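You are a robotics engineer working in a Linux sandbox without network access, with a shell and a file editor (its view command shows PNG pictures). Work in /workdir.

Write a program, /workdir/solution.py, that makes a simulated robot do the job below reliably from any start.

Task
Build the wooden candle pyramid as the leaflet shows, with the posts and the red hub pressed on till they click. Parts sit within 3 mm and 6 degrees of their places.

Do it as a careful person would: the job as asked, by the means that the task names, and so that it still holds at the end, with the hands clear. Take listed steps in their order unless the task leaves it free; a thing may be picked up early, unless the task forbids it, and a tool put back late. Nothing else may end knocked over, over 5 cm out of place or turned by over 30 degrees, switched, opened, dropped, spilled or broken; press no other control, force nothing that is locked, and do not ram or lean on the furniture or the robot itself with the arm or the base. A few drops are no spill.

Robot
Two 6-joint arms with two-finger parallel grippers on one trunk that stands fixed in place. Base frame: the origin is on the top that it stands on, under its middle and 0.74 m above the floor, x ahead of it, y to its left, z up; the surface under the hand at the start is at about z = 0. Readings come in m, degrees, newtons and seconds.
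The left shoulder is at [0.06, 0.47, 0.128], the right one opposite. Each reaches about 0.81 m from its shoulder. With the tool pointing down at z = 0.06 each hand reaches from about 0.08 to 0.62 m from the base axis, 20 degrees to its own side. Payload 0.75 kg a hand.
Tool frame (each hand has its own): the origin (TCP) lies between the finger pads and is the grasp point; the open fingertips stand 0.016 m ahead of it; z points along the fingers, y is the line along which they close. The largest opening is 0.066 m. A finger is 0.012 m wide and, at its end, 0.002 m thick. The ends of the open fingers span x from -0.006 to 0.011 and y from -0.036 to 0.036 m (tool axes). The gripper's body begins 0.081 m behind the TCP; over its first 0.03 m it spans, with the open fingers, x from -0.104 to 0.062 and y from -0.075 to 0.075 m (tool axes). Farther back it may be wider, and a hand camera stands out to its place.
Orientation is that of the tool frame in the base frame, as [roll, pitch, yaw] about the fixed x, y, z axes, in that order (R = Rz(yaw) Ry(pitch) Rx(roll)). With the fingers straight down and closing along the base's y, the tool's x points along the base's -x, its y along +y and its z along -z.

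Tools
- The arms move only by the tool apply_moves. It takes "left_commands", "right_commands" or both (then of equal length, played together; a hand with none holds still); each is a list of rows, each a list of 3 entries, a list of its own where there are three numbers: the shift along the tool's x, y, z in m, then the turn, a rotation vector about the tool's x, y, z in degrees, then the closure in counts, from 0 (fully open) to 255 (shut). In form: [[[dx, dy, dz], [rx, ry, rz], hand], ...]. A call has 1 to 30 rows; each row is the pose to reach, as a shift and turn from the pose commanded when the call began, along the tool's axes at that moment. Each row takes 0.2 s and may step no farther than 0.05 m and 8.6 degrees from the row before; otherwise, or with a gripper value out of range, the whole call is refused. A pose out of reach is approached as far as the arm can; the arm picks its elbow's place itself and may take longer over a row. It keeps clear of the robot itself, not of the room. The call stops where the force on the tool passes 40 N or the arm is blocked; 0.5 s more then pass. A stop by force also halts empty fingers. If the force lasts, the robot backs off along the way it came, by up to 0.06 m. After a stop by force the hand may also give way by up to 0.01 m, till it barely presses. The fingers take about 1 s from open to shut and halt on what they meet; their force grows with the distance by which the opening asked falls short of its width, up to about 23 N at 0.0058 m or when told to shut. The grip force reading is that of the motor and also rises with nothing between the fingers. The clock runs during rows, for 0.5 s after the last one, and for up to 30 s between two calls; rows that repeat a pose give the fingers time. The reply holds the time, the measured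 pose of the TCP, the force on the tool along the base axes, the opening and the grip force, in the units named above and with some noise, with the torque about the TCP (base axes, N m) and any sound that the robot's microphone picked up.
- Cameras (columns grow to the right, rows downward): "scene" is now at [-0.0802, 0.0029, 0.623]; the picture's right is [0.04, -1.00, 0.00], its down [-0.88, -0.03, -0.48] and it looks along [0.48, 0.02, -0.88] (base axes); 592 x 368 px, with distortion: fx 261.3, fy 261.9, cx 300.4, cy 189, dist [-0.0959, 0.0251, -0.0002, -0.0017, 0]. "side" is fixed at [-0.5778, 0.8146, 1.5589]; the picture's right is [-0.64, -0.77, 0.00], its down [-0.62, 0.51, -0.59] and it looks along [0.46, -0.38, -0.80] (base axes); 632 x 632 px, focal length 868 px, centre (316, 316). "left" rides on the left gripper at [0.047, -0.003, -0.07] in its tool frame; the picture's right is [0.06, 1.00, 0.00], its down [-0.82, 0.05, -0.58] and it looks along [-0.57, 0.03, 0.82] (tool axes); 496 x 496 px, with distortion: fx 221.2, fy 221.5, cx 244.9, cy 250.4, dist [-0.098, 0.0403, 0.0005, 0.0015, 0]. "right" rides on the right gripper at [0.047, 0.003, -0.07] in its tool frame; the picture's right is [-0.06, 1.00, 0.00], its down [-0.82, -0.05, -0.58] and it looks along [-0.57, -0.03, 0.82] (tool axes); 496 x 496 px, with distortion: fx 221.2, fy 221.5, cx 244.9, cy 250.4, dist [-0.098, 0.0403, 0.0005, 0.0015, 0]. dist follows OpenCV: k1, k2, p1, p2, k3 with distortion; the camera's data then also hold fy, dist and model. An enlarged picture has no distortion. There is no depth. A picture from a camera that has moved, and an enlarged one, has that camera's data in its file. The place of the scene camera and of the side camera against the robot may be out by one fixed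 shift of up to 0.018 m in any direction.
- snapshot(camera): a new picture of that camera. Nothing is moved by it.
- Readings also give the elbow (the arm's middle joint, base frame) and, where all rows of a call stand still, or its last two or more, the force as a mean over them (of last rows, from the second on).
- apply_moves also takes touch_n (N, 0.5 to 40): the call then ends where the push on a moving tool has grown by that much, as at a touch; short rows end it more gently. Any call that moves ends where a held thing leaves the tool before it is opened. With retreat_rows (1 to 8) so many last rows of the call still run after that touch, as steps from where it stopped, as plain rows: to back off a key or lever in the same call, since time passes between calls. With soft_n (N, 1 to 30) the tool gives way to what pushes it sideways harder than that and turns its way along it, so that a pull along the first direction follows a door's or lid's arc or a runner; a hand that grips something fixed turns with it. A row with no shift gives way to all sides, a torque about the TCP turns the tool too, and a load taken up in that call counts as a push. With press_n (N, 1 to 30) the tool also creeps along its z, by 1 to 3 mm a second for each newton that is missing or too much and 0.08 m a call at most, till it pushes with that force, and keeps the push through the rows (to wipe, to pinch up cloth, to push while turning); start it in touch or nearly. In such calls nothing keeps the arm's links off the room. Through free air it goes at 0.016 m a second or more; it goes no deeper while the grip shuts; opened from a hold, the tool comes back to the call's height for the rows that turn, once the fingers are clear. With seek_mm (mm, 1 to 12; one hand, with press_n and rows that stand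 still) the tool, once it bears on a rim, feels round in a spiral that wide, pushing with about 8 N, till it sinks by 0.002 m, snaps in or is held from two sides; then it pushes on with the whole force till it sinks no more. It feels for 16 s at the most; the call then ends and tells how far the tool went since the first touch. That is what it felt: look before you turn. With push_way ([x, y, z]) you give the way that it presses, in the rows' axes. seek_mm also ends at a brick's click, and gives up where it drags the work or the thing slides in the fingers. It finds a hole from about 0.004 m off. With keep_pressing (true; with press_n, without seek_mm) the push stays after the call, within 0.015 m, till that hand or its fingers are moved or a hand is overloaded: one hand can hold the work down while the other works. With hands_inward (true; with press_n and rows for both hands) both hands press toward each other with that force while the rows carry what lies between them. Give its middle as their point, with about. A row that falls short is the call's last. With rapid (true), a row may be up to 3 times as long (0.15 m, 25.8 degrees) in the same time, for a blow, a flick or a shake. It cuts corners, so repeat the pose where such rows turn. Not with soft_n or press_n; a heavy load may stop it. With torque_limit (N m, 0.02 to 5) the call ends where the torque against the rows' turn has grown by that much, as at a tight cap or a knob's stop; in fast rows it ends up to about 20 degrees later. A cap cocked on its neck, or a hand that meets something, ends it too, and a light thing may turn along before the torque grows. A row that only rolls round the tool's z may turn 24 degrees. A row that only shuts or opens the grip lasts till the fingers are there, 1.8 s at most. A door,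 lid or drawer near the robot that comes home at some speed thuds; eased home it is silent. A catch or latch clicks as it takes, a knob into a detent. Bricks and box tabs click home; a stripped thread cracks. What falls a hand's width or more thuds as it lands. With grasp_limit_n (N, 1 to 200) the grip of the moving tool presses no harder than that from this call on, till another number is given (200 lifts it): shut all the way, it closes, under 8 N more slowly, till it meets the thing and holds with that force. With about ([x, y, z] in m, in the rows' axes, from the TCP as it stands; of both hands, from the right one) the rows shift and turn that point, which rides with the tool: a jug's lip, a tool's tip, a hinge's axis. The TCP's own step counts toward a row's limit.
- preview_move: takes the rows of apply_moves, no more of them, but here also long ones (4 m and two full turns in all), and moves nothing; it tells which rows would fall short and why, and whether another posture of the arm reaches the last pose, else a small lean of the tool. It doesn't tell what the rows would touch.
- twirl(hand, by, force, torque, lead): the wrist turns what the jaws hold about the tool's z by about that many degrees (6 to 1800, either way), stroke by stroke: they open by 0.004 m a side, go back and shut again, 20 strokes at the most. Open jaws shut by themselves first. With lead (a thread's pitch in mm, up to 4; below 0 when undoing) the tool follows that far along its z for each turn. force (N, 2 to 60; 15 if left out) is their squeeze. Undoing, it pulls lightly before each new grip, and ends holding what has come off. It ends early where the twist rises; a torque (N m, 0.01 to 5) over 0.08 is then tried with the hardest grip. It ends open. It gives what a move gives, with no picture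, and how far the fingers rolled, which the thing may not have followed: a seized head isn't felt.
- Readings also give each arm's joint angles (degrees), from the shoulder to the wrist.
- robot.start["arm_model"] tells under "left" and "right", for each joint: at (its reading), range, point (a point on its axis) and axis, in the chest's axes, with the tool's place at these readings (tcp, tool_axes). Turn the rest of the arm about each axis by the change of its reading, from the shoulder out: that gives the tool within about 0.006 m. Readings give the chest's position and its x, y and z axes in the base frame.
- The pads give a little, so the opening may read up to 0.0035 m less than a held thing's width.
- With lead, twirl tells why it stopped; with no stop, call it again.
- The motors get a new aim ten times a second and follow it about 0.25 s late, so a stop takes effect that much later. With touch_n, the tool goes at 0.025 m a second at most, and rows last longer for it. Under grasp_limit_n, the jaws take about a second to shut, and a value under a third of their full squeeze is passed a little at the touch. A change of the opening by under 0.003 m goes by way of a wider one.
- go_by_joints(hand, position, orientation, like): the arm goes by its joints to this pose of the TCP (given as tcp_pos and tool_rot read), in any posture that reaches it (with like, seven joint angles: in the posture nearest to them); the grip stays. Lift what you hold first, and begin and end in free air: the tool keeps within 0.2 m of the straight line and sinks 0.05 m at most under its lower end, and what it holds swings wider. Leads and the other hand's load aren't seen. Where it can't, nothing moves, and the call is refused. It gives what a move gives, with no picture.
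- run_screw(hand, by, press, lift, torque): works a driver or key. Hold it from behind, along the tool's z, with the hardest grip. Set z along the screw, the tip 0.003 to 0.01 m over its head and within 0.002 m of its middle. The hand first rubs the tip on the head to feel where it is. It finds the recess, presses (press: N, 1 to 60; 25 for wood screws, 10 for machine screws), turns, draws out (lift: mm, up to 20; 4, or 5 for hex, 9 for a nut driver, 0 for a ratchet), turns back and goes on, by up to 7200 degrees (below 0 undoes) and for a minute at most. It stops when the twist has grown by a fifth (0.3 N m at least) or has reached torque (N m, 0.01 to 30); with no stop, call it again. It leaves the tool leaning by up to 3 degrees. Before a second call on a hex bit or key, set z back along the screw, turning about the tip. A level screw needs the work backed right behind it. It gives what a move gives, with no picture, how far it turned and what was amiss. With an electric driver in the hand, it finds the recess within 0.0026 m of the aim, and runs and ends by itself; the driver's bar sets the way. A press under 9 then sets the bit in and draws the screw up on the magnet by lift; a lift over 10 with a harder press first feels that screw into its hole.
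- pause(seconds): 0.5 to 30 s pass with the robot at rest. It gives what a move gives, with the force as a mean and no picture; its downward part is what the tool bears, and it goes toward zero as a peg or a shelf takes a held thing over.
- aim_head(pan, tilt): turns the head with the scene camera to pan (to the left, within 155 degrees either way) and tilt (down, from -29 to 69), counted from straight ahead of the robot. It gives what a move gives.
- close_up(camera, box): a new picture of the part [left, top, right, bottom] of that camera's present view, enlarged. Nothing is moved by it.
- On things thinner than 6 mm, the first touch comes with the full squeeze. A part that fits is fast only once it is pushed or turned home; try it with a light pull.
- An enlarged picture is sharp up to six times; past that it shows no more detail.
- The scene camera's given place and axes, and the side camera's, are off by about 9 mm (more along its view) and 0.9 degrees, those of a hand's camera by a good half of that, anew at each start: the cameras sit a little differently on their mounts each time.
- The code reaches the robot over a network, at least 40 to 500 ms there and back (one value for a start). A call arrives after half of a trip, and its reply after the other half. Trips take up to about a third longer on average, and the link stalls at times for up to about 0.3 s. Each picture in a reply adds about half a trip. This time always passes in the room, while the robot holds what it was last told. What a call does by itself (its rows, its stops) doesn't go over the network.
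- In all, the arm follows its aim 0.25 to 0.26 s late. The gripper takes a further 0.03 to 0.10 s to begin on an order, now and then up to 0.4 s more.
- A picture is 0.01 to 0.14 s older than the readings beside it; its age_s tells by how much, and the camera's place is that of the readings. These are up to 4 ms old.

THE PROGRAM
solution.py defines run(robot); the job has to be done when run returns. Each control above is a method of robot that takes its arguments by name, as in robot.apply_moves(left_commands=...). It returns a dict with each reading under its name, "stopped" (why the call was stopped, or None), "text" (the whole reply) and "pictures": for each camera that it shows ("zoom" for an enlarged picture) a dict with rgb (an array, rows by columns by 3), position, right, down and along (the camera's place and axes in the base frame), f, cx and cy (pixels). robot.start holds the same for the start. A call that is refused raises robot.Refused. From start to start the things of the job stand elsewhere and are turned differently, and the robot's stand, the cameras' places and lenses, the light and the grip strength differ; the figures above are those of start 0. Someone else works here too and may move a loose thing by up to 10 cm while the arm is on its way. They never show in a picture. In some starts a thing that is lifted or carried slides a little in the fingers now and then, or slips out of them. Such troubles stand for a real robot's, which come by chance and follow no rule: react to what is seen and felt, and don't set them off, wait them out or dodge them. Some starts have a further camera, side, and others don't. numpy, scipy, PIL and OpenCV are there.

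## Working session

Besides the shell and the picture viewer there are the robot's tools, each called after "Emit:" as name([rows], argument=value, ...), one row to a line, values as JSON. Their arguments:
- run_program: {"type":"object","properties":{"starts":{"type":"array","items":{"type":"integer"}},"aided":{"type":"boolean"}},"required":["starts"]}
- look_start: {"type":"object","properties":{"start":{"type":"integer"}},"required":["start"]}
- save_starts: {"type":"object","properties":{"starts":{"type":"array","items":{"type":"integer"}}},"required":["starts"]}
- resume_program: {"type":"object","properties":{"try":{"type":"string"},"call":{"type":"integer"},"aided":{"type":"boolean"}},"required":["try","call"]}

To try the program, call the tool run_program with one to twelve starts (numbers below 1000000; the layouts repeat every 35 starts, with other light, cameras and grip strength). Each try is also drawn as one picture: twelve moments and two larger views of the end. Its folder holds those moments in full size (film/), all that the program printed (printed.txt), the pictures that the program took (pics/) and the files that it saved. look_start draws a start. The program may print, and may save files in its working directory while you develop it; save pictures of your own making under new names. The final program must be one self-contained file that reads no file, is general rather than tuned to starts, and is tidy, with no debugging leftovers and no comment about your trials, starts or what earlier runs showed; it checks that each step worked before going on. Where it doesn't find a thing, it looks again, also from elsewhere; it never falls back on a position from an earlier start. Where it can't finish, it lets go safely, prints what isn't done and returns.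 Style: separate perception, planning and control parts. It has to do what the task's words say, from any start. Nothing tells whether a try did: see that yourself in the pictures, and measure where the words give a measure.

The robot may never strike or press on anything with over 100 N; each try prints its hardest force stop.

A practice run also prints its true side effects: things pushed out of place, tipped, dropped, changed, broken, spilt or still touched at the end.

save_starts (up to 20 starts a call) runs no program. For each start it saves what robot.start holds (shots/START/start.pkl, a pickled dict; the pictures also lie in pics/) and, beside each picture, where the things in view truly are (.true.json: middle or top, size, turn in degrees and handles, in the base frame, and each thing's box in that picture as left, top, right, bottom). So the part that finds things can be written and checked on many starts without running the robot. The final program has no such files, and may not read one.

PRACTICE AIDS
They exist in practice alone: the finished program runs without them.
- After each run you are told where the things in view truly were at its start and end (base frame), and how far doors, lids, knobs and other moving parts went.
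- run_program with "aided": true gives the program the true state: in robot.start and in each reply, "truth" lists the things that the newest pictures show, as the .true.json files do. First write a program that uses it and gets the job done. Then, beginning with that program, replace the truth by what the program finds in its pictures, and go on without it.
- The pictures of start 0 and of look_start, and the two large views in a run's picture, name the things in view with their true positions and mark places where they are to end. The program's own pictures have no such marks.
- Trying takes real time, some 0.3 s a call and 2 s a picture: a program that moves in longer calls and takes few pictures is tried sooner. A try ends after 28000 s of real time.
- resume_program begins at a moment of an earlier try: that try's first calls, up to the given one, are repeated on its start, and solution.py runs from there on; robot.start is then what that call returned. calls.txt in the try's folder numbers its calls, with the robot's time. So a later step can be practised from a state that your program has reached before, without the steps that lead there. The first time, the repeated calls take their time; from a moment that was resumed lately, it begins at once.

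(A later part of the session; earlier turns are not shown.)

```bash
cd /workdir; cat src/n_skills.py src/o_job.py
```

```text
# ======================================================================================
# Control: the skills. Each checks its outcome and raises a Setback if it is not as planned.
# ======================================================================================

class Worker:
    # Doubts about a part in the hand, as shifts and turns of the tool.
    GRASPED, CARRIED, SLID = (1.2, 1, 1.2, 2, 3, 2), (0.3, 0.1, 0.3, 0.2, 0.6, 0.2), (3, 1, 3, 3, 7, 3)
    BUMPED, LET_GO = (0.8, 0.3, 0.8, 1, 3.5, 1), (1.5, 1.5, 3, 3, 3, 3)
    SIDEWAYS_JOINTS = np.array([1, 0, 0, 1, 0, 1], bool)
    # Where to aim, along and across the arm, on each try at a seat. A wrist that gives way slides a part outward.
    ASIDES = ((-0.5, 0), (-1.5, 0), (0.5, 0), (-1.5, 1), (-1.5, -1), (-2.5, 0), (0.5, 1), (0.5, -1))

    def __init__(self, rig, scene, eyes, survey, planner):
        self.rig, self.scene, self.eyes, self.survey, self.planner = rig, scene, eyes, survey, planner

    # ---- Getting about

    def travel(self, hand, joints, margin=14):
        route = self.planner.roadway(hand).route(hand.joints(), joints, margin)
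        if route is None:
            raise Setback(f'the {hand.name} arm has no free way')
        hand.travel(route)
        if hand.load:
            hand.load.loosen(self.CARRIED, np.eye(4))

    def go(self, hand, tool, margin=14):
        self.travel(hand, hand.kinematics.solve(tool, False), margin)

    def park(self, *hands):
        for hand in hands:
            if np.abs(hand.joints() - hand.parking).max() > 8:
                self.travel(hand, hand.parking)

    def back_off(self, hand):
        """After a setback: finds out whether the load is still there, and draws back into free air."""
        if hand.load:
            hand.relax()
            if hand.gap < 3:
                self.scene.forget(hand.load)
                hand.load = None
            elif seat := self.scene.seat_of(hand.load):
                self.leave(hand, seat)
        for way in [Z] * 3 if hand.load else [-hand.world()[:3, 2]] * 2:
            if self.planner.roadway(hand).room(hand.joints()) < 8:
                with contextlib.suppress(Setback):
                    hand.stroke(25 * way, 8)

    # ---- Taking a part

    def reach_for(self, move):
        """Brings the open fingers round the part, looking at it twice on the way."""
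        hand, part = move.hand, move.part
        planned = part.world() @ move.hold
        hand.set_gap(min(move.grip.gap, hand.opening))
        self.go(hand, planned @ shift(z=-STAND_OFF))
        hand.set_gap(move.grip.gap)
        if not self.eyes.look(hand.camera, part):
            self.scene.forget(part)
            self.survey.search(hand.camera, self.survey.overview(hand.camera))
            raise Setback(f'the {part.kind.name} is not where it was')
        tool = part.world() @ move.hold
        if self.planner.space(hand, move.grip.gap, part, leeway=2).room_along(tool, -STAND_OFF * tool[:3, 2]) < 0:
            raise Setback(f'there is no room to take the {part.kind.name} this way')
        if norm(difference(planned, tool)) > 8:
            self.go(hand, tool @ shift(z=-STAND_OFF))
        hand.approach(tool @ shift(z=-18), 14 * tool[:3, 2])
        self.eyes.look(hand.camera, part)
        goal = (part.world() @ move.hold)[:3, 3]
        for _ in range(2):
            if norm(goal - hand.world()[:3, 3]) > 2.5:
                hand.stroke(goal - hand.world()[:3, 3])
        if norm(goal - hand.world()[:3, 3]) > 6:
            hand.stroke(-STAND_OFF * tool[:3, 2], 8)
            raise Setback(f'the fingers did not get round the {part.kind.name}')

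    def pick(self, move):
        hand, part = move.hand, move.part
        self.reach_for(move)
        hand.set_gap(0)
        if hand.gap < 3:
            self.scene.forget(part)
            hand.set_gap(move.grip.gap)
            raise Setback(f'the fingers missed the {part.kind.name}')
        hand.load = part.put(hand, inverse(hand.world()) @ part.world(), self.GRASPED, np.eye(4))
        part.slack = (self.SLID, np.eye(4))
        hand.glide(moved(hand.world(), Z * LIFT), 8)
        self.check_load(hand, self.eyes.frame(hand.camera, [part]), squarings(part.kind, move.hold))

    def check_load(self, hand, view, changes=(np.eye(4),)):
        part = hand.load
        if hand.gap < 3 or not any(self.eyes.measure(hand.camera, view, part, some) for some in (changes, slides(part.frame))):
            raise Setback(f'the {part.kind.name} is not in the hand as it should be')

    # ---- Fitting it

    def watch(self, hand, seat, afresh=False):
        """Measures the load and what it is to go onto in one picture; afresh, if that may have been disturbed."""
        base = self.scene.one(BASE)
        if afresh:
            base.loosen((0.5, 0.5, 0, 0, 0, 0.3))
            self.scene.right_rotor()
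        view = self.eyes.frame(hand.camera, [hand.load, seat.parent])
        self.check_load(hand, view)
        if seat.kind is HUB:
            self.eyes.measure(hand.camera, view, base)
        measure = self.eyes.measure_turning if afresh and seat.parent is not base else self.eyes.measure
        if not measure(hand.camera, view, seat.parent):
            raise Setback(f'the {seat.parent.kind.name} is not where it was')

    def watch_from_aside(self, hand, seat):
        shaft = self.scene.all(TURNTABLE) if seat.kind is CROSSBAR else []
        self.eyes.glance(self.rig.head, [seat.parent, hand.load, *shaft])

    def goal(self, hand, seat, offset):
        """The load's frame at this offset from its seat. Over the shaft, the crossbar goes by the shaft's tip."""
        if seat.kind is CROSSBAR and offset[2] > rim_height(CROSSBAR):
            offset = offset + (carry(self.scene.one(TURNTABLE).world(), Z * SHAFT_TOP) - seat.world()[:3, 3]) * (1, 1, 0)
        return moved(seat.nearest(hand.load.world()), offset)

    def miss(self, hand, seat, offset=0 * Z):
        """How the load lies against its goal: shifts and turns, along and across the arm and up."""
        part, goal, axes = hand.load.world(), self.goal(hand, seat, offset), rot(Z * hand.arm.joints[0])
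        return np.r_[(part[:3, 3] - goal[:3, 3]) @ axes, rotvec(part @ inverse(goal)) @ axes]

    def line_up(self, hand, seat, offset, run_up):
        """Approaches the place just over the seat again and again, till the load is in line."""
        aim, keep = HANDLING[seat.kind].aim, False
        for attempt in range(10):
            hand.approach(self.goal(hand, seat, offset) @ inverse(hand.load.frame), -run_up * Z, keep)
            if attempt == 0:
                self.watch(hand, seat)
                self.watch_from_aside(hand, seat)
            along, across, up, roll, pitch, yaw = np.abs(self.miss(hand, seat, offset))
            sideways = across < aim and roll < 1.5 and yaw < (0.5 if seat.kind is CROSSBAR else 1.5)
            if sideways and along < 1.2 * aim and pitch < 1.5 and up < 3:
                break
            keep = self.SIDEWAYS_JOINTS & sideways

    def enter(self, hand, seat, rim, run_up=14):
        """Lowers the load past the rim. Where it bears on the rim, it looks again and tries a little to the side."""
        held = hand.load.frame
        for aside in self.ASIDES:
            self.line_up(hand, seat, rot(Z * hand.arm.joints[0]) @ (*aside, rim + 4.5), run_up)
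            hand.stroke(-Z * (self.miss(hand, seat)[2] - rim + 6))
            if self.miss(hand, seat)[2] < rim - 2.5:
                return
            hand.relax()
            hand.stroke(Z * (run_up + 4))
            hand.load.loosen(self.BUMPED, shift(z=FINGER_TIP / 2))
            self.watch(hand, seat, True)
            if norm(difference(held, hand.load.frame)[3:]) > 10:
                raise Setback(f'the {seat.kind.name} has turned in the fingers')
        raise Setback(f'the {seat.kind.name} would not go in')

    def press_home(self, hand, seat):
        clicks = self.rig.clicks
        try:
            hand.stroke(-Z * (self.miss(hand, seat)[2] + 2))
            for _ in range(10 if HANDLING[seat.kind].clicks else 3):
                if self.rig.clicks > clicks or not HANDLING[seat.kind].clicks and self.miss(hand, seat)[2] < 1:
                    break
                hand.stroke(-3 * Z)
        finally:
            seat.clicked = self.rig.clicks > clicks

    def fit(self, hand, seat, frame):
        kind, height = seat.kind, rim_height(seat.kind)
        planned = frame @ inverse(hand.load.frame)
        self.go(hand, moved(planned, Z * (height + 27)))
        self.watch(hand, seat, True)
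        if norm(difference(planned, seat.nearest(frame) @ inverse(hand.load.frame))) > 15:
            raise Setback(f'the {kind.name} or its seat has shifted')
        if kind is CROSSBAR:
            self.enter(hand, seat, height)
            hand.glide(moved(seat.nearest(frame), Z * 28) @ inverse(hand.load.frame), 6)
        self.enter(hand, seat, HANDLING[kind].rim, 10 if kind is CROSSBAR else 14)
        self.press_home(hand, seat)
        if not seat.clicked:
            self.watch(hand, seat)
        if not seat.clicked and not seat.holds(hand.load):
            raise Setback(f'the {kind.name} did not go home')
        self.leave(hand, seat)

    def set_down(self, hand, frame):
        """Puts the load on the table. If it is let go leaning, it has to be found again."""
        part = hand.load
        self.go(hand, moved(frame, Z * LIFT) @ inverse(part.frame))
        self.eyes.look(hand.camera, part)
        hand.approach(moved(frame, Z * 10) @ inverse(part.frame), -14 * Z)
        hand.stroke(-Z * (part.kind.lowest(part.world()) + 2.5), 4)
        if part.kind.leans(frame).min() < 3:
            return self.leave(hand)
        self.let_go(hand)
        self.scene.forget(part)
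        return self.withdraw(hand)

    # ---- Letting go

    def let_go(self, hand, seat=None):
        part, gap = hand.load, self.planner.held_grip(hand, seat is not None).gap
        hand.relax()
        part.put(None, seat.nearest(part.world()) if seat else part.world(), self.LET_GO)
        self.scene.settle(part, self.LET_GO)
        hand.load = None
        hand.set_gap(gap)

    def withdraw(self, hand):
        hand.glide(hand.world() @ shift(z=-STAND_OFF), 10)

    def leave(self, hand, seat=None):
        """Opens the fingers, draws back and looks whether the part has stayed."""
        part = hand.load
        self.let_go(hand, seat)
        if part.kind is VANE and self.scene.rides(part):
            self.swing(hand, part)
        self.look_back(hand, part)

    def crank(self, move):
        self.reach_for(move)
        self.swing(move.hand, move.part)
        self.look_back(move.hand, move.part)

    def swing(self, hand, part):
        """With the open fingers round a part on the rotor, brings the next free seat round."""
        tools = self.planner.swing(hand, moved(hand.world(), Z), part.kind)[1]
        if tools:
            before = hand.world()
            hand.move([hand.motor_joints(tool) for tool in tools], 0.15)
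            self.scene.one(TURNTABLE).change(spin(rotvec(hand.world() @ inverse(before))[2]))

    def look_back(self, hand, part):
        self.withdraw(hand)
        if not self.eyes.look(hand.camera, part):
            self.scene.forget(part)
            raise Setback(f'the {part.kind.name} did not stay where it was put')
        self.scene.settle(part, (0.5, 0.5, 0.5, 1, 1, 1))


# ======================================================================================
# The job
# ======================================================================================

class Job:
    """Works through the leaflet, always from what is known now, and looks again after every setback."""

    MOST_MOVES, MOST_SETBACKS, MOST_STALLS, TILT = 160, 40, 4, 63

    def __init__(self, robot):
        self.rig = Rig(robot)
        self.scene = Scene(self.rig)
        self.eyes, self.planner = Eyes(self.rig, self.scene), Planner(self.scene)
        self.survey = Survey(self.rig, self.scene, self.eyes)
        self.worker = Worker(self.rig, self.scene, self.eyes, self.survey, self.planner)
        self.hands = list(self.rig.hands.values())
        self.move, self.intent, self.sought = None, None, set()
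        self.setbacks, self.fumbles, self.stalls, self.upset, self.done = 0, 0, 0, False, False

    # ---- Knowing where everything is

    def prepare(self):
        """Clears the view, finds everything, and brings the hands' cameras and the head's into agreement."""
        for hand in self.hands:
            hand.travel([hand.parking])
        self.rig.call('aim_head', pan=0, tilt=self.TILT)
        self.survey.map_table(self.survey.overview(self.rig.head))
        self.find_lost()
        base = self.scene.one(BASE)
        if not self.scene.known(base):
            raise Setback('the base is nowhere to be seen')
        for hand in self.hands:
            self.eyes.find_mount(hand)
            for turn in (45, 0, -45):
                tool = self.planner.outlook(hand, base.world()[:3, 3], turn)
                if tool is not None:
                    self.worker.go(hand, tool, 25)
                    self.eyes.look(hand.camera, base)
            self.worker.park(hand)
        self.survey.map_table(self.survey.overview(self.rig.head))

    def find_lost(self):
        """Looks with the head: straight ahead, and if need be to both sides."""
        if not self.survey.sweep(self.rig.head, self.survey.overview(self.rig.head)):
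            for pan in (35, -35):
                self.rig.call('aim_head', pan=pan, tilt=self.TILT)
                if self.survey.sweep(self.rig.head, self.survey.overview(self.rig.head)):
                    break
            self.rig.call('aim_head', pan=0, tilt=self.TILT)
        self.sought = set(self.scene.lost())

    def look_about(self, kind):
        """Looks with the hands, behind the pyramid and all over the table, till a part of this kind is found."""
        low, high = self.scene.table
        points = [base.world()[:3, 3] + X * 60 for base in self.scene.all(BASE)]
        points += list(low + (high - low) * grid((0.65, 0.3), (0.2, 0.5, 0.8), [0]))
        for hand in self.hands:
            for point in points:
                tool = None if self.scene.loose(kind) else self.planner.outlook(hand, point, 0)
                if tool is not None:
                    self.worker.go(hand, tool, 25)
                    self.survey.search(hand.camera, self.survey.overview(hand.camera))
            self.worker.park(hand)

    def take_stock(self, kind, thorough):
        """Checks that all is where it was, and looks for what is not."""
        doubts = self.survey.doubts() + (self.scene.loose(kind) if thorough else [])
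        if doubts or thorough or set(self.scene.lost()) - self.sought:
            self.worker.park(*self.hands)
            self.survey.recheck(doubts)
            if self.scene.lost():
                self.find_lost()
        self.sought &= set(self.scene.lost())
        if not self.scene.all(BASE):
            self.stall('the base is nowhere to be seen')

    # ---- Building

    def kind_due(self):
        return (self.scene.free() or self.scene.seats[::-1])[0].kind

    def stall(self, reason):
        self.stalls += 1
        raise Setback(reason)

    def take_next(self):
        if not self.scene.free():
            self.worker.park(*self.hands)
        self.take_stock(self.kind_due(), self.stalls > 0)
        self.done, kind = not self.scene.free(), self.kind_due()
        if self.done:
            return
        if not self.scene.loose(kind):
            self.look_about(kind)
        self.planner.leeway = 1.5 * self.stalls
        self.move = move = self.planner.next_move(kind)
        if move is None:
            self.stall(f'no {kind.name} can be brought to its place')
        self.worker.park(*(hand for hand in self.hands if hand is not move.hand))
        self.fumbles, self.stalls, self.intent = 0, 0, (move.hand, move.part.world() @ move.hold)
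        if move.part.parent is None:
            self.worker.pick(move)
        else:
            self.worker.crank(move)

    def put_load(self, hand):
        if self.fumbles == 2 or not self.scene.all(BASE):
            self.take_stock(hand.load.kind, True)
        fitting = hand.load.kind is self.kind_due() and not self.move.grip.spare and self.fumbles < 4
        place = self.planner.seat_for(hand) if fitting else None
        if place:
            self.intent = (hand, place[1] @ inverse(hand.load.frame))
            self.worker.fit(hand, *place)
        else:
            self.put_aside(hand)

    def put_aside(self, hand):
        spot = self.planner.spot_for(hand, None if self.fumbles else self.move.spot)
        if spot is None:
            self.stall(f'there is no place to put the {hand.load.kind.name}')
        self.intent = (hand, spot @ inverse(hand.load.frame))
        self.worker.set_down(hand, spot)

    def advance(self):
        loaded = [hand for hand in self.hands if hand.load]
        if loaded:
            self.put_load(loaded[0])
        else:
            self.take_next()

    def retire(self):
        """Leaves both hands empty and clear."""
        for hand in self.hands:
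            if hand.load:
                self.put_aside(hand)
        self.worker.park(*self.hands)

    def attempt(self, action):
        """Runs the action, after backing off from the last setback; tells whether it went as planned."""
        self.intent = None
        try:
            for hand in self.hands if self.upset else ():
                self.worker.back_off(hand)
            self.upset = False
            action()
        except Setback as setback:
            print(f'Setback: {setback}')
            self.setbacks, self.fumbles, self.upset = self.setbacks + 1, self.fumbles + 1, True
            if self.intent:
                self.planner.taboos[self.intent[0]].append(self.intent[1])
        return not self.upset

    def run(self):
        if any(self.attempt(self.prepare) for _ in range(3)):
            for _ in range(self.MOST_MOVES):
                if self.done or self.setbacks >= self.MOST_SETBACKS or self.stalls >= self.MOST_STALLS:
                    break
                self.attempt(self.advance)
        clear = any(self.attempt(self.retire) for _ in range(5))
        missing = collections.Counter(seat.kind.name for seat in self.scene.free())
        undone = [f'fitting {count} x {name}' for name, count in missing.items()] + ['clearing the hands'] * (not clear)
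        print('Not done: ' + ', '.join(undone) if undone else 'The pyramid is built.')


def run(robot):
    Job(robot).run()
```

```bash
cd /workdir; cat src/m_control.py; cat dev/trace.py; cat dev/refind.py
```

```text
# ======================================================================================
# Control: the link to the robot, and the hands
# ======================================================================================

class Setback(Exception):
    """A step did not go as planned."""


class Rig:
    """Every call goes through here, so that the belief follows the readings."""

    def __init__(self, robot):
        self.robot, self.belief, self.reading, self.clicks = robot, Belief(), robot.start, 0
        self.hands = {name: Hand(self, name) for name in SIDES}
        picture = robot.start['pictures']['scene']
        mast = Body(self.belief).put(None, np.eye(4), (8, 8, 8, 0.1, 0.1, 0.1))
        self.head = Camera(self.belief, 'scene', picture).put(mast, np.eye(4), (6, 6, 9, 1, 1, 1))
        self.head.link = camera_frame(picture)

    def call(self, name, **arguments):
        try:
            reply = getattr(self.robot, name)(**arguments)
        except self.robot.Refused as refusal:
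            raise Setback(f'{name} was refused: {refusal}') from refusal
        self.clicks += any(sound in reply['text'] for sound in ('heard: snap', 'heard: click'))
        if 'left_tcp_pos' in reply:
            self.reading = reply
            for hand in self.hands.values():
                hand.follow(hand.read_pose())
        return reply


class Hand(Body):
    """One gripper. Poses given to it are true ones; it allows for offsets, sag and friction."""

    FULL_GAP = 66
    WANDER = (0.5, 0.5, 0.5, 0.2, 0.2, 0.2)
    RUN_UP = np.array([0, 0.8, 0.8, 0, 0, 0])

    def __init__(self, rig, name):
        super().__init__(rig.belief)
        self.rig, self.name, self.kinematics = rig, name, Kinematics(SIDES[name])
        self.parking = np.array([-8.0 * SIDES[name], -8, 72, 0, 100, 0])
        self.arm = Linkage(rig.belief, self.kinematics)
        self.put(self.arm, np.eye(4), self.WANDER)
        self.link = shift(0.9, 0.2, 0.9)
        self.follow(self.read_pose())
        picture = rig.reading['pictures'][name]
        self.camera = Camera(rig.belief, name, picture).put(self, np.eye(4), (5, 5, 5, 0.5, 0.5, 0.5))
        self.camera.link = inverse(self.read_pose()) @ camera_frame(picture)
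        self.drag, self.learnt = np.zeros(6), np.zeros((2, 6))
        self.order, self.adrift, self.closure, self.load = self.read_pose(), True, 0, None

    def read(self, what):
        return np.array(self.rig.reading[f'{self.name}_{what}'], float)

    def read_pose(self):
        return pose(Rotation.from_euler('xyz', self.read('tool_rot'), degrees=True).as_matrix(), 1000 * self.read('tcp_pos'))

    @property
    def gap(self):
        return round(1000 * float(self.read('finger_gap')), 1)

    @property
    def opening(self):
        """The gap that was last asked for."""
        return self.FULL_GAP * (1 - self.closure / 255)

    def follow(self, read_pose):
        joints = self.kinematics.solve(read_pose, False)
        self.fade(np.exp(-max(np.abs(joints - self.arm.joints).max() - 0.2, 0) / 25), self.WANDER)
        self.arm.joints = joints

    def joints(self):
        """The posture in which an ideal arm would hold the tool where this one does."""
        return self.kinematics.solve(self.world(), False)

    def shapes(self):
        tool = self.world()
        frames = self.kinematics.frames(self.arm.joints + self.arm.offsets)
        return [(make_fingers(round(2 * self.gap) / 2), tool), (PALM, tool), *zip(LINKS, frames)]

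    def take_over(self):
        """If the commanded pose is only roughly known, sets it anew where the hand is. Only in free air."""
        if self.adrift:
            order = self.kinematics.forward(self.arm.joints - self.lag(self.arm.joints))
            with contextlib.suppress(Setback):
                self.rig.call('go_by_joints', hand=self.name, position=list(order[:3, 3] / 1000),
                              orientation=list(Rotation.from_matrix(order[:3, :3]).as_euler('xyz', degrees=True)),
                              like=list(self.read('joint angles')))
                self.order, self.adrift = order, False

    def send(self, orders):
        """Plays commanded poses, as the motors read them."""
        for first in range(0, len(orders), 30):
            steps = [difference(self.order, order) for order in orders[first:first + 30]]
            rows = [[list(step[:3] / 1000), list(step[3:]), self.closure] for step in steps]
            reply = self.rig.call('apply_moves', **{f'{self.name}_commands': rows})
            self.order = orders[first + len(rows) - 1]
            trouble = reply['stopped'] or next((key for key in reply if 'out of reach' in key), None)
            if trouble:
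                self.order, self.adrift = self.read_pose(), True
                raise Setback(trouble)

    def lag(self, joints):
        """How far from its aim each joint rests, through sag and the friction of its last motion."""
        lever = norm((carry(self.kinematics.forward(joints), -110 * Z) - self.kinematics.shoulder)[:2]) / 1000
        sag, friction = np.array([(0, 2.2 * lever, 0.47, 0, 0.1, 0), (0.12, 0.2 + 1.25 * lever, 0.52, 0.16, 0.16, 0.17)])
        return sag - friction * self.drag + (self.learnt * (1 + np.outer((1, -1), self.drag)) / 2).sum(0)

    def motor_joints(self, tool):
        """What the joints read when the true tool is at this pose."""
        return self.kinematics.solve(tool @ inverse(self.link @ self.frame), False) - self.arm.offsets

    def lead(self, postures):
        """The aims that bring the joints through these readings."""
        aims = []
        for last, joints in zip([self.arm.joints] + postures, postures):
            self.drag = np.clip(self.drag + (joints - last) / 0.12, -1, 1)
            aims.append(joints - self.lag(joints))
        return aims

    def play(self, aims):
        orders = [self.order]
        for aim in aims:
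            step = difference(orders[-1], self.kinematics.forward(aim))
            count = int(max(norm(step[:3]) / 48, norm(step[3:]) / 8.3)) + 1
            orders += [nudge(orders[-1], step * (k + 1) / count) for k in range(count)]
        self.send(orders[1:])

    def move(self, postures, rate=0.3, keep=False):
        """Goes through these postures in free air, and learns from where it comes to rest.

        The joints marked in keep return to the aims that they have, so that friction holds them."""
        aim, drag = self.kinematics.solve(self.order, False), self.drag
        aims = [np.where(keep, aim + joints - postures[-1], new) for joints, new in zip(postures, self.lead(postures))]
        self.drag = np.where(keep, drag, self.drag)
        self.play(aims + aims[-1:])
        miss = np.where(keep | self.adrift, 0, np.clip(self.arm.joints - postures[-1], -1, 1))
        self.learnt = self.learnt + rate * miss * (np.outer((1, -1), self.drag) > 0.5)

    def approach(self, tool, way, keep=False):
        """Comes to the pose along this way, with a run-up that takes up the big joints' friction."""
        goal = self.motor_joints(tool)
        change = goal - self.motor_joints(moved(tool, -way))
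        start = goal - np.where(change < -0.3 * self.RUN_UP, -1, 1) * np.maximum(np.abs(change), self.RUN_UP)
        self.move([start, start, goal], 0.4, keep)

    def stroke(self, way, stride=5):
        """Shifts the command straight on, perhaps into contact; joints with no part in it stay put."""
        now = self.world()
        lead = self.kinematics.solve(self.order, False) - self.motor_joints(now)
        shares = np.linspace(0, 1, int(norm(way) / stride) + 2)[1:]
        aims = [lead + self.motor_joints(moved(now, way * share)) for share in shares]
        self.play(aims + aims[-1:])

    def line(self, tool, stride):
        start = self.world()
        step = difference(start, tool)
        count = int(max(norm(step[:3]), 4 * norm(step[3:])) / stride) + 1
        return [nudge(start, step * (k + 1) / count) for k in range(count)]

    def glide(self, tool, stride=12):
        self.move([self.motor_joints(step) for step in self.line(tool, stride)])

    def travel(self, postures):
        """Follows a route, easing in and out of each leg."""
        self.take_over()
        tools, last = [], self.joints()
        for joints in postures:
            count = int(max(joint_travel(joints - last) / 30, np.abs(joints - last).max() / 6)) + 2
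            shares = np.arange(1, count + 1) / count
            tools += [self.kinematics.forward(last + (joints - last) * share)
                      for share in shares - 0.06 * np.sin(2 * np.pi * shares)]
            last = joints
        self.move([self.motor_joints(tool) for tool in tools], 0.15)
        self.take_over()

    def set_gap(self, gap):
        closure = int(np.clip(round(255 * (1 - gap / self.FULL_GAP)), 0, 255))
        if closure != self.closure:
            self.closure = closure
            self.send([self.order] * (2 + int(abs(gap - self.gap) / 12)))

    def relax(self):
        """Takes the push off the tool."""
        self.play(self.lead([self.arm.joints]) * 2)


# ---------------------------------------------------------------- development tracing (not in the final file)
import os, time, traceback, pickle
np.set_printoptions(precision=2, suppress=True, linewidth=220)
LOG = open('log.txt', 'w'); T00 = time.time(); ST = dict(call=0, fit=0, t=0.0, truth=[]); CPU = collections.Counter()
def log(*a): print(f'[{ST["call"]}|{ST["t"]:.0f}]', *a, file=LOG, flush=True)
def patch(cls, name):
    def deco(f):
        old = getattr(cls, name)
        def new(self, *a, **k): return f(old, self, *a, **k)
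        setattr(cls, name, new)
    return deco
def timed(cls, name):
    @patch(cls, name)
    def _(old, self, *a, **k):
        t = time.process_time()
        try: return old(self, *a, **k)
        finally: CPU[name] += time.process_time() - t
def pz(f): return f'{f[:3,3].round(1)} yaw {yaw_of(f):.0f} tilt {tilt_of(f):.1f}'
@patch(Rig, 'call')
def _(old, self, name, **k):
    r = old(self, name, **k); ST['call'] += 1; ST['t'] = r.get('time', ST['t'])
    if r.get('truth'): ST['truth'] = r['truth']
    extra = [l for l in r['text'].split('\n') if l and not l.startswith(('left', 'right', 'time', 'chest', 'head')) and 'stops so far' not in l]
    if extra and name != 'close_up': log('  TEXT', extra, r.get('stopped'))
    return r
FITS = []
@patch(Eyes, 'fit')
def _(old, self, camera, view, body, change=np.eye(4)):
    prior = self.belief.between(camera, body)[0]; f = old(self, camera, view, body, change); FITS.append((f, difference(prior, f.frame))); return f
@patch(Eyes, 'measure')
def _(old, self, camera, view, body, *a):
    FITS.clear(); ok = old(self, camera, view, body, *a); ST['fit'] += 1
    f, d = max(FITS, key=lambda e: e[0].merit())
    log(f'  fit {ST["fit"]} {camera.name} {body.kind.name} {"ok" if ok else "FAIL"} sup', '/'.join(f'{e[0].support:.2f}' for e in FITS), f'n {f.count:.0f} sur {f.surprise:.1f}', d)
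    os.makedirs('fits', exist_ok=True); im = view.rgb.copy()
    for p in Outline(view, body.kind.solid, f.frame, self.others(camera, body), count=400).pixels:
        cv2.circle(im, tuple(np.round(p * 16).astype(int)), 10, (0, 255, 255), -1, cv2.LINE_AA, 4)
    cv2.putText(im, f'{body.kind.name} {f.support:.2f}', (4, 44), 0, 0.6, (255, 255, 0), 2)
    cv2.imwrite(f'fits/{ST["fit"]:03d}.jpg', im[:, :, ::-1], [1, 85])
    return ok
@patch(Eyes, 'measure_turning')
def _(old, self, camera, view, body):
    y = yaw_of(body.world()); ok = old(self, camera, view, body); log(f'  turned {body.kind.name} by {wrap(yaw_of(body.world()) - y):.1f} lead {ST["lead"]:.0f}'); return ok
@patch(Eyes, 'find_mount')
def _(old, self, hand):
    ok = old(self, hand); log('mount', hand.name, ok, difference(np.eye(4), hand.camera.frame)); return ok
def state(hand): return f'F {hand.read("ft_force")} gap {hand.gap} q {hand.arm.joints.round(0)}'
@patch(Worker, 'travel')
def _(old, self, hand, joints, *a):
    sp = self.planner.roadway(hand); log(f'travel {hand.name} to', hand.kinematics.forward(joints)[:3, 3].round(), joints.round(), f'room {sp.room(hand.joints()):.1f} {sp.room(joints):.1f}')
    return old(self, hand, joints, *a)
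@patch(Worker, 'pick')
def _(old, self, move):
    g = move.grip; log(f'===== PICK {move.part.kind.name} {move.hand.name} cost {move.cost:.1f} grip {HANDLING[move.part.kind].grips.index(g)} spare {g.spare} at', pz(move.part.world()), 'spot' if move.spot is not None else '')
    old(self, move); log('  in hand', difference(move.hold, inverse(move.part.frame)), state(move.hand))
@patch(Worker, 'reach_for')
def _(old, self, move):
    old(self, move); log('  grasp miss', difference(move.part.world() @ move.hold, move.hand.world()), state(move.hand))
@patch(Worker, 'crank')
def _(old, self, move): log('===== CRANK', move.hand.name); old(self, move)
@patch(Worker, 'fit')
def _(old, self, hand, seat, frame): log('----- FIT', seat.kind.name, hand.name, pz(frame)); old(self, hand, seat, frame)
@patch(Worker, 'set_down')
def _(old, self, hand, frame): log('----- SET DOWN', hand.load.kind.name, pz(frame)); ST['seat'] = None; old(self, hand, frame)
@patch(Worker, 'line_up')
def _(old, self, hand, seat, offset, run_up):
    n = ST['call']; ST['seat'] = seat; old(self, hand, seat, offset, run_up); log(f'  lined up in {ST["call"] - n - 1}', self.miss(hand, seat, offset))
@patch(Worker, 'watch_from_aside')
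def _(old, self, hand, seat):
    m = self.miss(hand, seat); FITS.clear(); old(self, hand, seat); log('  head says', (self.miss(hand, seat) - m)[:5], ' '.join(f'{f.support:.2f}/{f.count:.0f}' for f, _ in FITS))
@patch(Dial, 'read')
def _(old, self, seats):
    r = old(self, seats); ST['lead'] = r[1]; return r
@patch(Hand, 'stroke')
def _(old, self, way, *a):
    old(self, way, *a)
    if self.load: log(f'  stroke {way[2]:.1f}', JOB.worker.miss(self, ST['seat']) if ST.get('seat') and ST['seat'].kind is self.load.kind else '', state(self))
@patch(Worker, 'look_back')
def _(old, self, hand, part):
    ST['seat'] = None; old(self, hand, part); seat = [s for s in self.scene.seats if s.part is part]
    log('  LEFT', part.kind.name, 'seated ' + str(difference(seat[0].nearest(part.world()), part.world())) if seat else 'loose ' + pz(part.world()))
    near = [t for t in ST['truth'] if part.kind.name in t['name']]
    if near:
        t = min(near, key=lambda t: norm(np.array(t['centre']) * 1000 - carry(part.world(), part.kind.solid.bounds()[0]))); log('  TRUTH', np.array(t['centre']) * 1000, t['yaw'], t['tilt'], 'believed', pz(part.world()))
@patch(Planner, 'swing')
def _(old, self, *a):
    r = old(self, *a); log(f'  swing gain {r[0]:.0f} by {5 * len(r[1])}'); return r
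@patch(Scene, 'forget')
def _(old, self, thing): log('  FORGET', thing.kind.name, pz(thing.world())); old(self, thing)
@patch(Survey, 'confirm')
def _(old, self, camera, thing, rivals):
    ok = old(self, camera, thing, rivals)
    if ok: log('  FOUND', thing.kind.name, pz(thing.world()))
    return ok
PRES = []
@patch(Survey, 'presence')
def _(old, self, camera, view, thing):
    p = old(self, camera, view, thing); PRES.append(f'{thing.kind.name[:3]} {p:.2f}'); return p
@patch(Survey, 'doubts')
def _(old, self):
    PRES.clear(); r = old(self); log('  presence', ', '.join(PRES), 'DOUBTS' if r else '', *[t.kind.name for t in r]); return r
@patch(Setback, '__init__')
def _(old, self, *a): log('!!!!! SETBACK', *a); old(self, *a)
@patch(Job, 'prepare')
def _(old, self):
    old(self); log('prepared; lost', [t.kind.name for t in self.scene.lost()], 'offsets', *(h.arm.offsets for h in self.hands), 'table', self.scene.table)
    for t in ST['truth']:
        if 'base' in t['name']: log('  base error', self.scene.one(BASE).world()[:2, 3] - np.array(t['centre'][:2]) * 1000)
for c, n in ((Planner, 'next_move'), (Planner, 'spot_for'), (Planner, 'seat_for'), (Space, 'route'), (Eyes, 'measure'), (Eyes, 'measure_turning'), (Survey, 'search')): timed(c, n)
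def run(robot):
    global JOB
    try:
        JOB = Job(robot); JOB.run()
    except Exception:
        log('CRASH', traceback.format_exc()); raise
    finally:
        log('END free', [s.kind.name for s in JOB.scene.free()], 'real', round(time.time() - T00), 'cpu', round(time.process_time()), {k: round(v) for k, v in CPU.items()})
"""python dev/refind.py run start call_overview tile_calls.. : search a head mosaic from a run for everything"""
exec(open('/workdir/dev/lib.py').read()); exec(open('/workdir/dev/fake.py').read())
from PIL import Image
def pic(path):
    p=json.load(open(path[:-4]+'.json')); p['rgb']=np.array(Image.open(path).convert('RGB')); return p
def mosaic(run,i,cs):
    d=f'/workdir/runs/{run}_start{i}'; calls=[int(l.split()[0]) for l in open(d+'/calls.txt') if 'close_up' in l]; Zm=dict(zip(calls,sorted(glob.glob(d+'/pics/*zoom.png'))))
    r=FakeRobot(i%35); ps=[pic(Zm[c]) for c in cs]; p0=pic(d+'/pics/000_scene.png'); r.big[:]=0
    for t in ps:
        g=r.F/t['f']; cv2.warpAffine(t['rgb'],np.array([[g,0,r.c[0]-g*t['cx']],[0,g,r.c[1]-g*t['cy']]]),(3400,2200),r.big,cv2.INTER_CUBIC,cv2.BORDER_TRANSPARENT)
    r.d['full']=ps[0]; r.d['scene']={**p0,**{k:ps[0][k] for k in ('position','right','down','along')}}; r.start['pictures']['scene']=r.d['scene']
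    return r
SHOW=[]; _c=Survey.confirm
def confirm(self,camera,thing,rivals):
    ok=_c(self,camera,thing,rivals)
    if VERB:
        print('  ',thing.kind.name,ok,[(f[:3,3].round().tolist(),round(tilt_of(f))) for f in rivals],'->',thing.world()[:3,3],round(tilt_of(thing.world())))
        SHOW.append(draw(self.eyes.frame(camera,[thing]),[(thing.kind.solid,inverse(camera.world())@thing.world())],text=str(ok)))
    return ok
Survey.confirm=confirm; VERB=False
if __name__=='__main__':
    r=mosaic(sys.argv[1],int(sys.argv[2]),list(map(int,sys.argv[3:]))); rig=Rig(r); scene=Scene(rig); eyes=Eyes(rig,scene); S=Survey(rig,scene,eyes)
    for h in rig.hands.values(): h.arm.joints=h.parking
    v=S.overview(rig.head); S.map_table(v); S.sweep(rig.head,v); print('lost',[t.kind.name for t in scene.lost()],'seated',[s.kind.name for s in scene.seats if s.part])
    for t in scene.all(SNOWMAN): print(t.world()[:3,3],tilt_of(t.world()),S.presence(rig.head,v,t))
    VERB=True; S.sweep(rig.head,v); print('lost',[t.kind.name for t in scene.lost()])
    SHOW.insert(0,eyes.frame(rig.head,[scene.one(BASE)]).rgb); tile(SHOW[:12],'/tmp/m%s.png'%sys.argv[2],400,4)
```

```bash
cd /workdir; cat src/k_plan.py
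```

```text
# ======================================================================================
# Planning: which hand takes which part where, and by which grip
# ======================================================================================

class Grip:
    """The tool's frame in a part's, and the opening with which to take it. A spare grip only serves to move it."""

    def __init__(self, cost, frame, gap, spare=False):
        self.cost, self.frame, self.gap, self.spare = cost, frame, gap, spare


def nip(frame, yaw, pitch, beyond=0.0):
    """The tool on a straight part, with the fingertips this far beyond the frame's origin."""
    return frame @ pose(aimed(yaw, pitch)) @ shift(-2, 0, beyond - FINGER_TIP)


def round_grips(z, depth, gap, best, fallen_z, beyond):
    """Grips on a turned part at the height z, with the TCP short of its axis by depth.

    The flat ones are for a fallen part, also narrower and shallower for where it lies against something."""
    grips = [Grip(abs(pitch - best) / 12, pose(aimed(0, pitch), Z * z) @ shift(-1, 0, -depth), gap, pitch < 0)
             for pitch in (10, 20, 30, 40, -15, -30)]
    for pitch, side in itertools.product((90, 75, 60, 52, 45), (1, -1)):
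        deep = beyond - (90 - pitch) / 15
        grips += [Grip(3, nip(shift(z=fallen_z), 0, side * pitch, deep), gap, True),
                  Grip(5, nip(shift(z=fallen_z), 0, side * pitch, max(deep - 4, 1.5)), 0.5 * gap + 8, True)]
    return grips


def crossbar_grips():
    grips = [Grip(abs(pitch - 20) / 12 + abs(x) / 15, nip(shift(x, 0, 5), 180, pitch), 40, abs(x) > 30 or pitch < 0)
             for x in (0, -30, 30, -60, 60, -78, 78) for pitch in (-30, -15, 5, 20, 35)]
    return grips + [Grip(3 + abs(x) / 15, nip(pose(rot(X * -90), (x, 0, 6)), yaw, pitch), 28, True)
                    for x in (0, -40, 40) for yaw in (0, 180) for pitch in (-20, 0, 25)]


def vane_grips():
    grips = [Grip(abs(pitch - 22) / 12, nip(shift(1, 0, 3.5), 180, pitch), 22, pitch > 30) for pitch in (10, 20, 30, 40)]
    for yaw, pitch in itertools.product((0, 180), (10, 25, -10, 40, -30)):
        for roll in range(0, 360, 15):
            stem = pose(rot(X * roll), (14, 0, 5.1))
            grips.append(Grip(1 + abs(wrap(roll, 90)) / 30, nip(stem, yaw, pitch, 3 + abs(wrap(roll, 90)) / 20), 24, True))
        for roll in (0, 180):
            blade = pose(rot(X * (BLADE_TWIST + roll)), (54, 0, 5))
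            grips.append(Grip(4, nip(blade, yaw, pitch, 3.5), 48, True))
    peg = pose(rot(X * 180), (0, 0, -6))
    return grips + [Grip(3, nip(peg, yaw, pitch, 2), 18, True) for yaw in (90, -90) for pitch in (22, -22, 32, -32)]


class Landing:
    """A way to set a part down: the attitude in which it is let go, and the rest into which it settles."""

    def __init__(self, kind, rest, attitude):
        self.kind, self.rest, self.attitude = kind, rest, kind.landed(attitude)

    @functools.lru_cache(4096)
    def suits(self, grip):
        tools = [self.attitude @ turn @ grip.frame for turn in HANDLING[self.kind].spins]
        return any(tool[2, 2] < FLATTEST and clears_table(tool, grip.gap) for tool in tools)


class Handling:
    """How a kind is held and fitted.

    parting: the opening that lets it go; rim: its height over the seat where it meets it;
    aim: how closely it has to be lined up; tips: for a rest, an attitude from which it tips into that."""

    def __init__(self, kind, grips, parting, rim, aim, tips=(), clicks=False):
        self.parting, self.rim, self.aim, self.clicks = parting, rim, aim, clicks
        self.spins = [spin(angle) for angle in range(0, 360, kind.period if kind.period >= 180 else 15)]
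        seen = [carry(inverse(grip.frame), kind.cloud) for grip in grips]
        self.grips = [grip for grip, points in zip(grips, seen)
                      if PALM.distance(points).min() > 10 and make_fingers(grip.gap).distance(points).min() > 0]
        self.usual = [grip for grip in self.grips if not grip.spare]
        self.landings = [Landing(kind, *way) for way in sorted([*enumerate(kind.rests), *tips], key=FIRST)]


HANDLING = {
    TURNTABLE: Handling(TURNTABLE, round_grips(50, 4, 40, 28, 50, 12), 40, 12, 0.9, [(0, lying(0, 28))]),
    SNOWMAN: Handling(SNOWMAN, round_grips(15, 9, 38, 28, 19.5, 9), 36, 7.8, 0.9),
    POST: Handling(POST, round_grips(52, 4, 36, 20, 56, 8), 34, 11.5, 0.8, clicks=True),
    CANDLE: Handling(CANDLE, round_grips(38, 6, 32, 22, 40, 5), 30, 11, 0.9),
    CROSSBAR: Handling(CROSSBAR, crossbar_grips(), 38, 16, 0.7, [(0, lying(0, 0, 50))]),
    HUB: Handling(HUB, round_grips(26, 10, 34, 20, 28, 8), 32, 12, 0.8, [(0, lying(0, 28))], clicks=True),
    VANE: Handling(VANE, vane_grips(), 17, 12, 0.6, [(0, lying(0, 4, -50)), (1, lying(0, -4, -108))]),
}
STAND_OFF, LIFT, FLATTEST = 45, 35, -0.45
Move = collections.namedtuple('Move', 'cost hand part grip hold spot')


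def strain(joints):
    """How awkward a posture is: near the end of the reach or of a joint's range, or twisted."""
    if not is_sound(joints) or joints[2] < 30 or joints[4] < 16 or (np.abs(joints[[3, 5]]) > 158).any():
        return np.inf
    short = np.array([48 - joints[2], joints[2] - 140, 38 - joints[4], joints[4] - 105, abs(joints[5]) - 135,
                      80 - wrist_radius(joints)]).clip(0)
    return float(abs(joints[3]) / 60 + abs(joints[5]) / 90 + short @ (0.15, 0.1, 0.12, 0.1, 0.1, 0.08))


class Reach:
    """The best way for a hand to hold a part by one grip in one of several frames.

    Its floor is known at once; its cost, which counts the room round the hand, is worked out on demand."""

    def __init__(self, space, frames, grip, rise=LIFT):
        self.space, self.grip, self.rise, self.frame = space, grip, rise, None
        tools = [(frame @ grip.frame, frame) for frame in frames if frame[2] @ grip.frame[:, 2] < FLATTEST]
        self.options = sorted(((strain(space.kinematics.solve(tool)) + 3 * space.dislike(tool), frame)
                               for tool, frame in tools), key=FIRST)
        self.floor = self.options[0][0] if self.options else np.inf

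    def cost(self):
        best = np.inf
        for floor, frame in self.options:
            if floor >= best - 0.3:
                break
            tool = frame @ self.grip.frame
            ways = (-STAND_OFF * tool[:3, 2], Z * self.rise)
            cost = max(floor, *(strain(self.space.kinematics.solve(moved(tool, way))) - 1 for way in ways))
            room = self.space.room_along(tool, *ways, enough=8.0) if cost < best else -1
            cost += (8 - room) / 3 if room >= 0 else np.inf
            if cost < best and -np.inf < self.space.room_at(moved(tool, ways[0] + Z * 50), enough=0.0) < 0:
                cost += 4
            if cost < best:
                best, self.frame = cost, frame
        return best

    def hold(self, part):
        """The tool's frame in the part's."""
        return inverse(part.world()) @ self.frame @ self.grip.frame


def cheapest(choices, count=1, limit=np.inf):
    """The best few of the choices (extra cost, reaches, anything), each with its whole cost first."""
    best = []
    for floor, extra, reaches, about in sorted(((extra + sum(reach.floor for reach in reaches), extra, reaches, about)
                                                for extra, reaches, about in choices), key=FIRST):
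        bar = best[-1][0] if len(best) == count else limit
        if floor >= bar:
            break
        for reach in reaches:
            floor += reach.cost - reach.floor if floor < bar else 0
        if floor < bar:
            best = sorted(best + [(floor, reaches, about)], key=FIRST)[:count]
    return best


class Planner:
    REGRIP = 7

    def __init__(self, scene):
        self.scene, self.hands = scene, list(scene.hands.values())
        self.taboos, self.leeway = {hand: [] for hand in self.hands}, 0

    def space(self, hand, gap, *without, leeway=0):
        """The free space of the bare hand, with the other hand taken to be out of the way."""
        shapes = self.scene.shapes(hand.load, *self.hands, *without)
        return Space(hand.kinematics, shapes, gap, None, self.leeway + leeway, self.taboos[hand])

    def roadway(self, hand):
        """The free space of the hand as it is now, load and all."""
        load = carry(hand.load.frame, hand.load.kind.cloud) if hand.load else None
        return Space(hand.kinematics, self.scene.shapes(hand.load, hand), hand.gap, load)

    def at_rest(self, space, kind, frame, grip):
        return Reach(space, [frame @ turn for turn in HANDLING[kind].spins], grip)

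    def at_seat(self, space, seat, grip):
        return Reach(space, [seat.world() @ turn for turn in HANDLING[seat.kind].spins], grip, rim_height(seat.kind) + 25)

    def picks(self, kind):
        """For each hand, loose part and grip: the grip's cost and the reach."""
        for hand, part in itertools.product(self.hands, self.scene.loose(kind)):
            spaces = {gap: self.space(hand, gap, part) for gap in {grip.gap for grip in HANDLING[kind].grips}}
            frame = part.world()
            for grip in HANDLING[kind].grips:
                yield grip.cost, [self.at_rest(spaces[grip.gap], kind, frame, grip)], (hand, part)

    def fittings(self, kind):
        """For each hand, free seat and grip: the grip's cost and the reach."""
        for hand in self.hands:
            space = self.space(hand, HANDLING[kind].parting)
            for seat, grip in itertools.product(self.scene.free(kind), HANDLING[kind].usual):
                yield grip.cost, [self.at_seat(space, seat, grip)], (hand, seat)

    def next_move(self, kind):
        """The best move: a part goes straight to a seat or to a spot from where it gets there, or the rotor is turned."""
        picks, fittings = list(self.picks(kind)), list(self.fittings(kind))
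        if not cheapest(fittings):
            return self.cranking(kind)
        direct = [(extra, pick + fitting, (hand, part))
                  for (extra, pick, (hand, part)), (_, fitting, (other, _)) in itertools.product(picks, fittings)
                  if hand is other and pick[0].grip is fitting[0].grip]
        moves = [Move(cost, hand, part, pick.grip, pick.hold(part), None) for cost, (pick, _), (hand, part) in cheapest(direct)]
        if moves and moves[0].cost < self.REGRIP + 6:
            return moves[0]
        rests = {part: kind.leans(part.world()).argmin() for part in self.scene.loose(kind)}
        for landing in HANDLING[kind].landings:
            able = [pick for pick in picks if landing.rest <= rests[pick[2][1]] and landing.suits(pick[1][0].grip)]
            firsts = [(cost, pick.grip, hand, (part, pick)) for cost, (pick,), (hand, part) in self.best_of_each(able)]
            moves += [Move(cost, hand, part, pick.grip, pick.hold(part), put.frame) for cost, (put, _), (hand, (part, pick))
                      in cheapest(self.handovers(landing, firsts, fittings), limit=moves[0].cost if moves else np.inf)]
            if moves:
                return min(moves, key=FIRST)
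        return None

    def best_of_each(self, choices):
        return [best for hand in self.hands for best in cheapest([choice for choice in choices if choice[2][0] is hand], 2)]

    def onward(self, landing, fittings):
        """The grips by which a part gets on after this landing: into its seat, or else into a better rest."""
        if landing.rest == 0:
            return [(cost, fitting.grip, hand, None) for cost, (fitting,), (hand, _) in self.best_of_each(fittings)]
        handling = HANDLING[landing.kind]
        lies = next(other for other in handling.landings if other.rest == landing.rest)
        grips = [grip for better in handling.landings if better.rest < landing.rest
                 for grip in sorted(handling.grips, key=lambda grip: grip.cost) if lies.suits(grip) and better.suits(grip)]
        return [(grip.cost, grip, hand, None) for hand in self.hands for grip in grips[:4]]

    def handovers(self, landing, firsts, fittings):
        """The choices of landing a part by one of the first grips, and taking it anew by one that brings it on."""
        kind, lasts = landing.kind, self.onward(landing, fittings) if firsts else []
        spaces = {(hand, grip): self.space(hand, grip.gap) for _, grip, hand, _ in firsts + lasts}
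        settled = kind.landed(kind.rests[landing.rest])
        for spot in self.spots(landing) if lasts else ():
            puts, takes = ([(cost, self.at_rest(spaces[hand, grip], kind, spot @ frame, grip), (hand, about))
                            for cost, grip, hand, about in ends]
                           for ends, frame in ((firsts, landing.attitude), (lasts, settled)))
            for (first, put, about), (last, take, _) in itertools.product(puts, takes):
                yield self.REGRIP + first + last, [put, take], about

    def held_grip(self, hand, seated):
        """The grip by which the hand really holds its load, with the opening that lets it go in a seat or on the table."""
        return Grip(0, inverse(hand.load.frame), HANDLING[hand.load.kind].parting if seated else hand.gap + 14)

    def seat_for(self, hand):
        """A seat that the load can be brought to as it is held, and its frame there; else None."""
        kind, grip = hand.load.kind, self.held_grip(hand, True)
        space = self.space(hand, grip.gap, leeway=2)
        choices = [(0, [self.at_seat(space, seat, grip)], seat) for seat in self.scene.free(kind) if is_steady(kind, grip)]
        return next(((seat, reach.frame) for _, (reach,), seat in cheapest(choices)), None)

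    def spot_for(self, hand, planned=None):
        """A frame on the table in which to set the load down as it is held; else None."""
        kind, grip = hand.load.kind, self.held_grip(hand, False)
        space = self.space(hand, grip.gap, leeway=2)

        def options():
            if planned is not None:
                yield [(0, [self.at_rest(space, kind, planned, grip)], None)]
            landings = [landing for landing in HANDLING[kind].landings if landing.suits(grip)]
            for landing in landings:
                yield self.handovers(landing, [(0, grip, hand, None)], list(self.fittings(kind)))
            for landing in landings + [Landing(kind, None, pose(aimed(0, 10)) @ hand.load.frame)]:
                yield [(0, [self.at_rest(space, kind, spot @ landing.attitude, grip)], None) for spot in self.spots(landing)]

        return next((reaches[0].frame for choices in options() for _, reaches, _ in cheapest(choices)), None)

    def supplier(self, kind):
        """The hand that is to fit the next parts to the rotor: the one nearest to them, if it reaches."""
        seat = self.scene.free(kind)[0]
        axis = seat.parent.world()[:3, 3]

        def cost(hand):
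            facing = shift(*axis) @ spin(bearing(hand.kinematics.shoulder - axis) - yaw_of(seat.frame)) @ seat.frame
            tool = moved(facing, Z * 40) @ HANDLING[kind].usual[-2].frame
            away = sum(norm(hand.kinematics.shoulder - part.world()[:3, 3]) for part in self.scene.loose(kind))
            return strain(hand.kinematics.solve(tool)) > 3, away

        return min(self.hands, key=cost)

    def swing(self, hand, tool, kind):
        """How much nearer a swing of the rotor can bring a free seat to its supplier, and the poses of that swing."""
        best = (0, [])
        if not self.scene.free(kind):
            return best
        rotor = self.scene.one(TURNTABLE)
        axis, space = shift(*rotor.world()[:3, 3]), self.space(hand, HANDLING[kind].parting, *self.scene.family(rotor))
        facing = bearing(self.supplier(kind).kinematics.shoulder - axis[:3, 3])
        bearings = np.array([bearing(seat.world()[:3, 3] - axis[:3, 3]) - facing for seat in self.scene.free(kind)])
        for step in (-5, 5):
            tools = []
            for angle in range(step, 25 * step, step):
                tools.append(axis @ spin(angle) @ inverse(axis) @ tool)
                ends = (tools[-1], tools[-1] @ shift(z=-STAND_OFF))
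                awkward = max(strain(hand.kinematics.solve(end)) for end in ends)
                if awkward > 3.5 or space.room_at(*ends) < 3:
                    break
                before, after = (max(np.abs(wrap(bearings + turn)).min(), 20) for turn in (0, angle - 2.4 * step))
                best = max(best, (before - after - 8 * awkward, tools[:]), key=FIRST)
        return best

    def cranking(self, kind):
        """The best move that only turns the rotor, by a part already fitted to it."""
        moves = []
        for hand, seat in itertools.product(self.hands, self.scene.seats):
            if seat.kind is kind and seat.part and seat.parent is not self.scene.one(BASE):
                space = self.space(hand, HANDLING[kind].parting, seat.part)
                grips = [Grip(grip.cost, grip.frame, HANDLING[kind].parting) for grip in HANDLING[kind].usual]
                for cost, (reach,), _ in cheapest([(grip.cost, [self.at_seat(space, seat, grip)], None) for grip in grips]):
                    gain = self.swing(hand, reach.frame @ reach.grip.frame, kind)[0]
                    moves += [Move(cost - gain / 10, hand, seat.part, reach.grip, reach.hold(seat.part), None)] * int(gain > 0)
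        return min(moves, key=FIRST, default=None)

    def outlook(self, hand, point, turn):
        """A pose well above everything from which the hand's camera sees the point, turned off the arm's heading."""
        yaw, space = bearing(point - hand.kinematics.shoulder) + turn, self.roadway(hand)
        for height, back, pitch in itertools.product((195, 250), (110, 160, 210), (15, 30) if turn else (35, 15)):
            tool = pose(aimed(yaw, pitch), point * (1, 1, 0) - heading(yaw) * back + Z * height)
            if strain(hand.kinematics.solve(tool)) < 3 and space.room_at(tool) >= 25:
                return tool
        return None

    def spots(self, landing):
        """Frames on the bare table over which a part may be landed, in the reach of both hands or of either."""
        kind, (low, high) = landing.kind, self.scene.table
        wide = np.linalg.norm(carry(landing.attitude, kind.cloud)[:, :2], axis=1).max()
        places = np.pad(grid(*(np.arange(low[k] + 110, high[k] - 110, 45) for k in (0, 1))), ((0, 0), (0, 1)))
        absent = self.hands + [hand.load for hand in self.hands]
        room = np.min([solid.distance(carry(inverse(frame), places + Z * 10)) for solid, frame in self.scene.shapes(*absent)], 0)
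        places = places[np.argsort(-np.minimum(room, wide + 50) + np.abs(places - (270, 0, 0)) @ (0.1, 0.04, 0))]
        zones = (cdist(places, [hand.kinematics.shoulder for hand in self.hands]) < 590) @ (1, 2)
        places = np.vstack([places[zones == zone][:count] for zone, count in ((3, 24), (1, 8), (2, 8))])
        yaws = range(0, 360, 30) if tilt_of(landing.attitude) > 1 else range(0, 180, 30) if kind is CROSSBAR else [0]
        spots = (shift(*place) @ spin(yaw) for place in places for yaw in yaws)
        return [spot for spot in spots if self.scene.clearance(kind, spot @ landing.attitude, *absent) > 22]


def rim_height(kind):
    """The height over its seat where a part first meets the pyramid."""
    return SHAFT_TOP + WASHER_TOP - PLATE_TOP - POST_SHOULDER if kind is CROSSBAR else HANDLING[kind].rim


def is_steady(kind, grip):
    """Whether this grip is near enough to one that is meant for fitting the part."""
    handling = HANDLING[kind]
    steps = [difference(turn @ usual.frame, grip.frame) for usual in handling.usual for turn in handling.spins]
    return abs(grip.frame[2, 1]) < 0.14 and any(norm(step[:3]) < 20 and norm(step[3:]) < 25 for step in steps)


def squarings(kind, hold):
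    """The rolls by which a part may square itself between the closing fingers."""
    askew = wrap(bearing(hold[1:3, 1]), 90)
    if kind is not VANE or abs(hold[0, 1]) > 0.5 or abs(askew) < 8:
        return [np.eye(4)]
    return [shift(z=5.1) @ pose(rot(X * roll)) @ shift(z=-5.1) for roll in (0, askew, askew - 90 * np.sign(askew))]


def slides(load):
    """The larger changes of a part that has slid between the fingers; `load` is its frame in the tool's."""
    pinch = shift(z=FINGER_TIP / 2)
    steps = [pose(rot(Y * angle)) for angle in (12, -12, 25, -25, 40, -40)] + [shift(*way) for way in (8 * X, -8 * X, 8 * Z)]
    return [inverse(load) @ pinch @ step @ inverse(pinch) @ load for step in steps]
```

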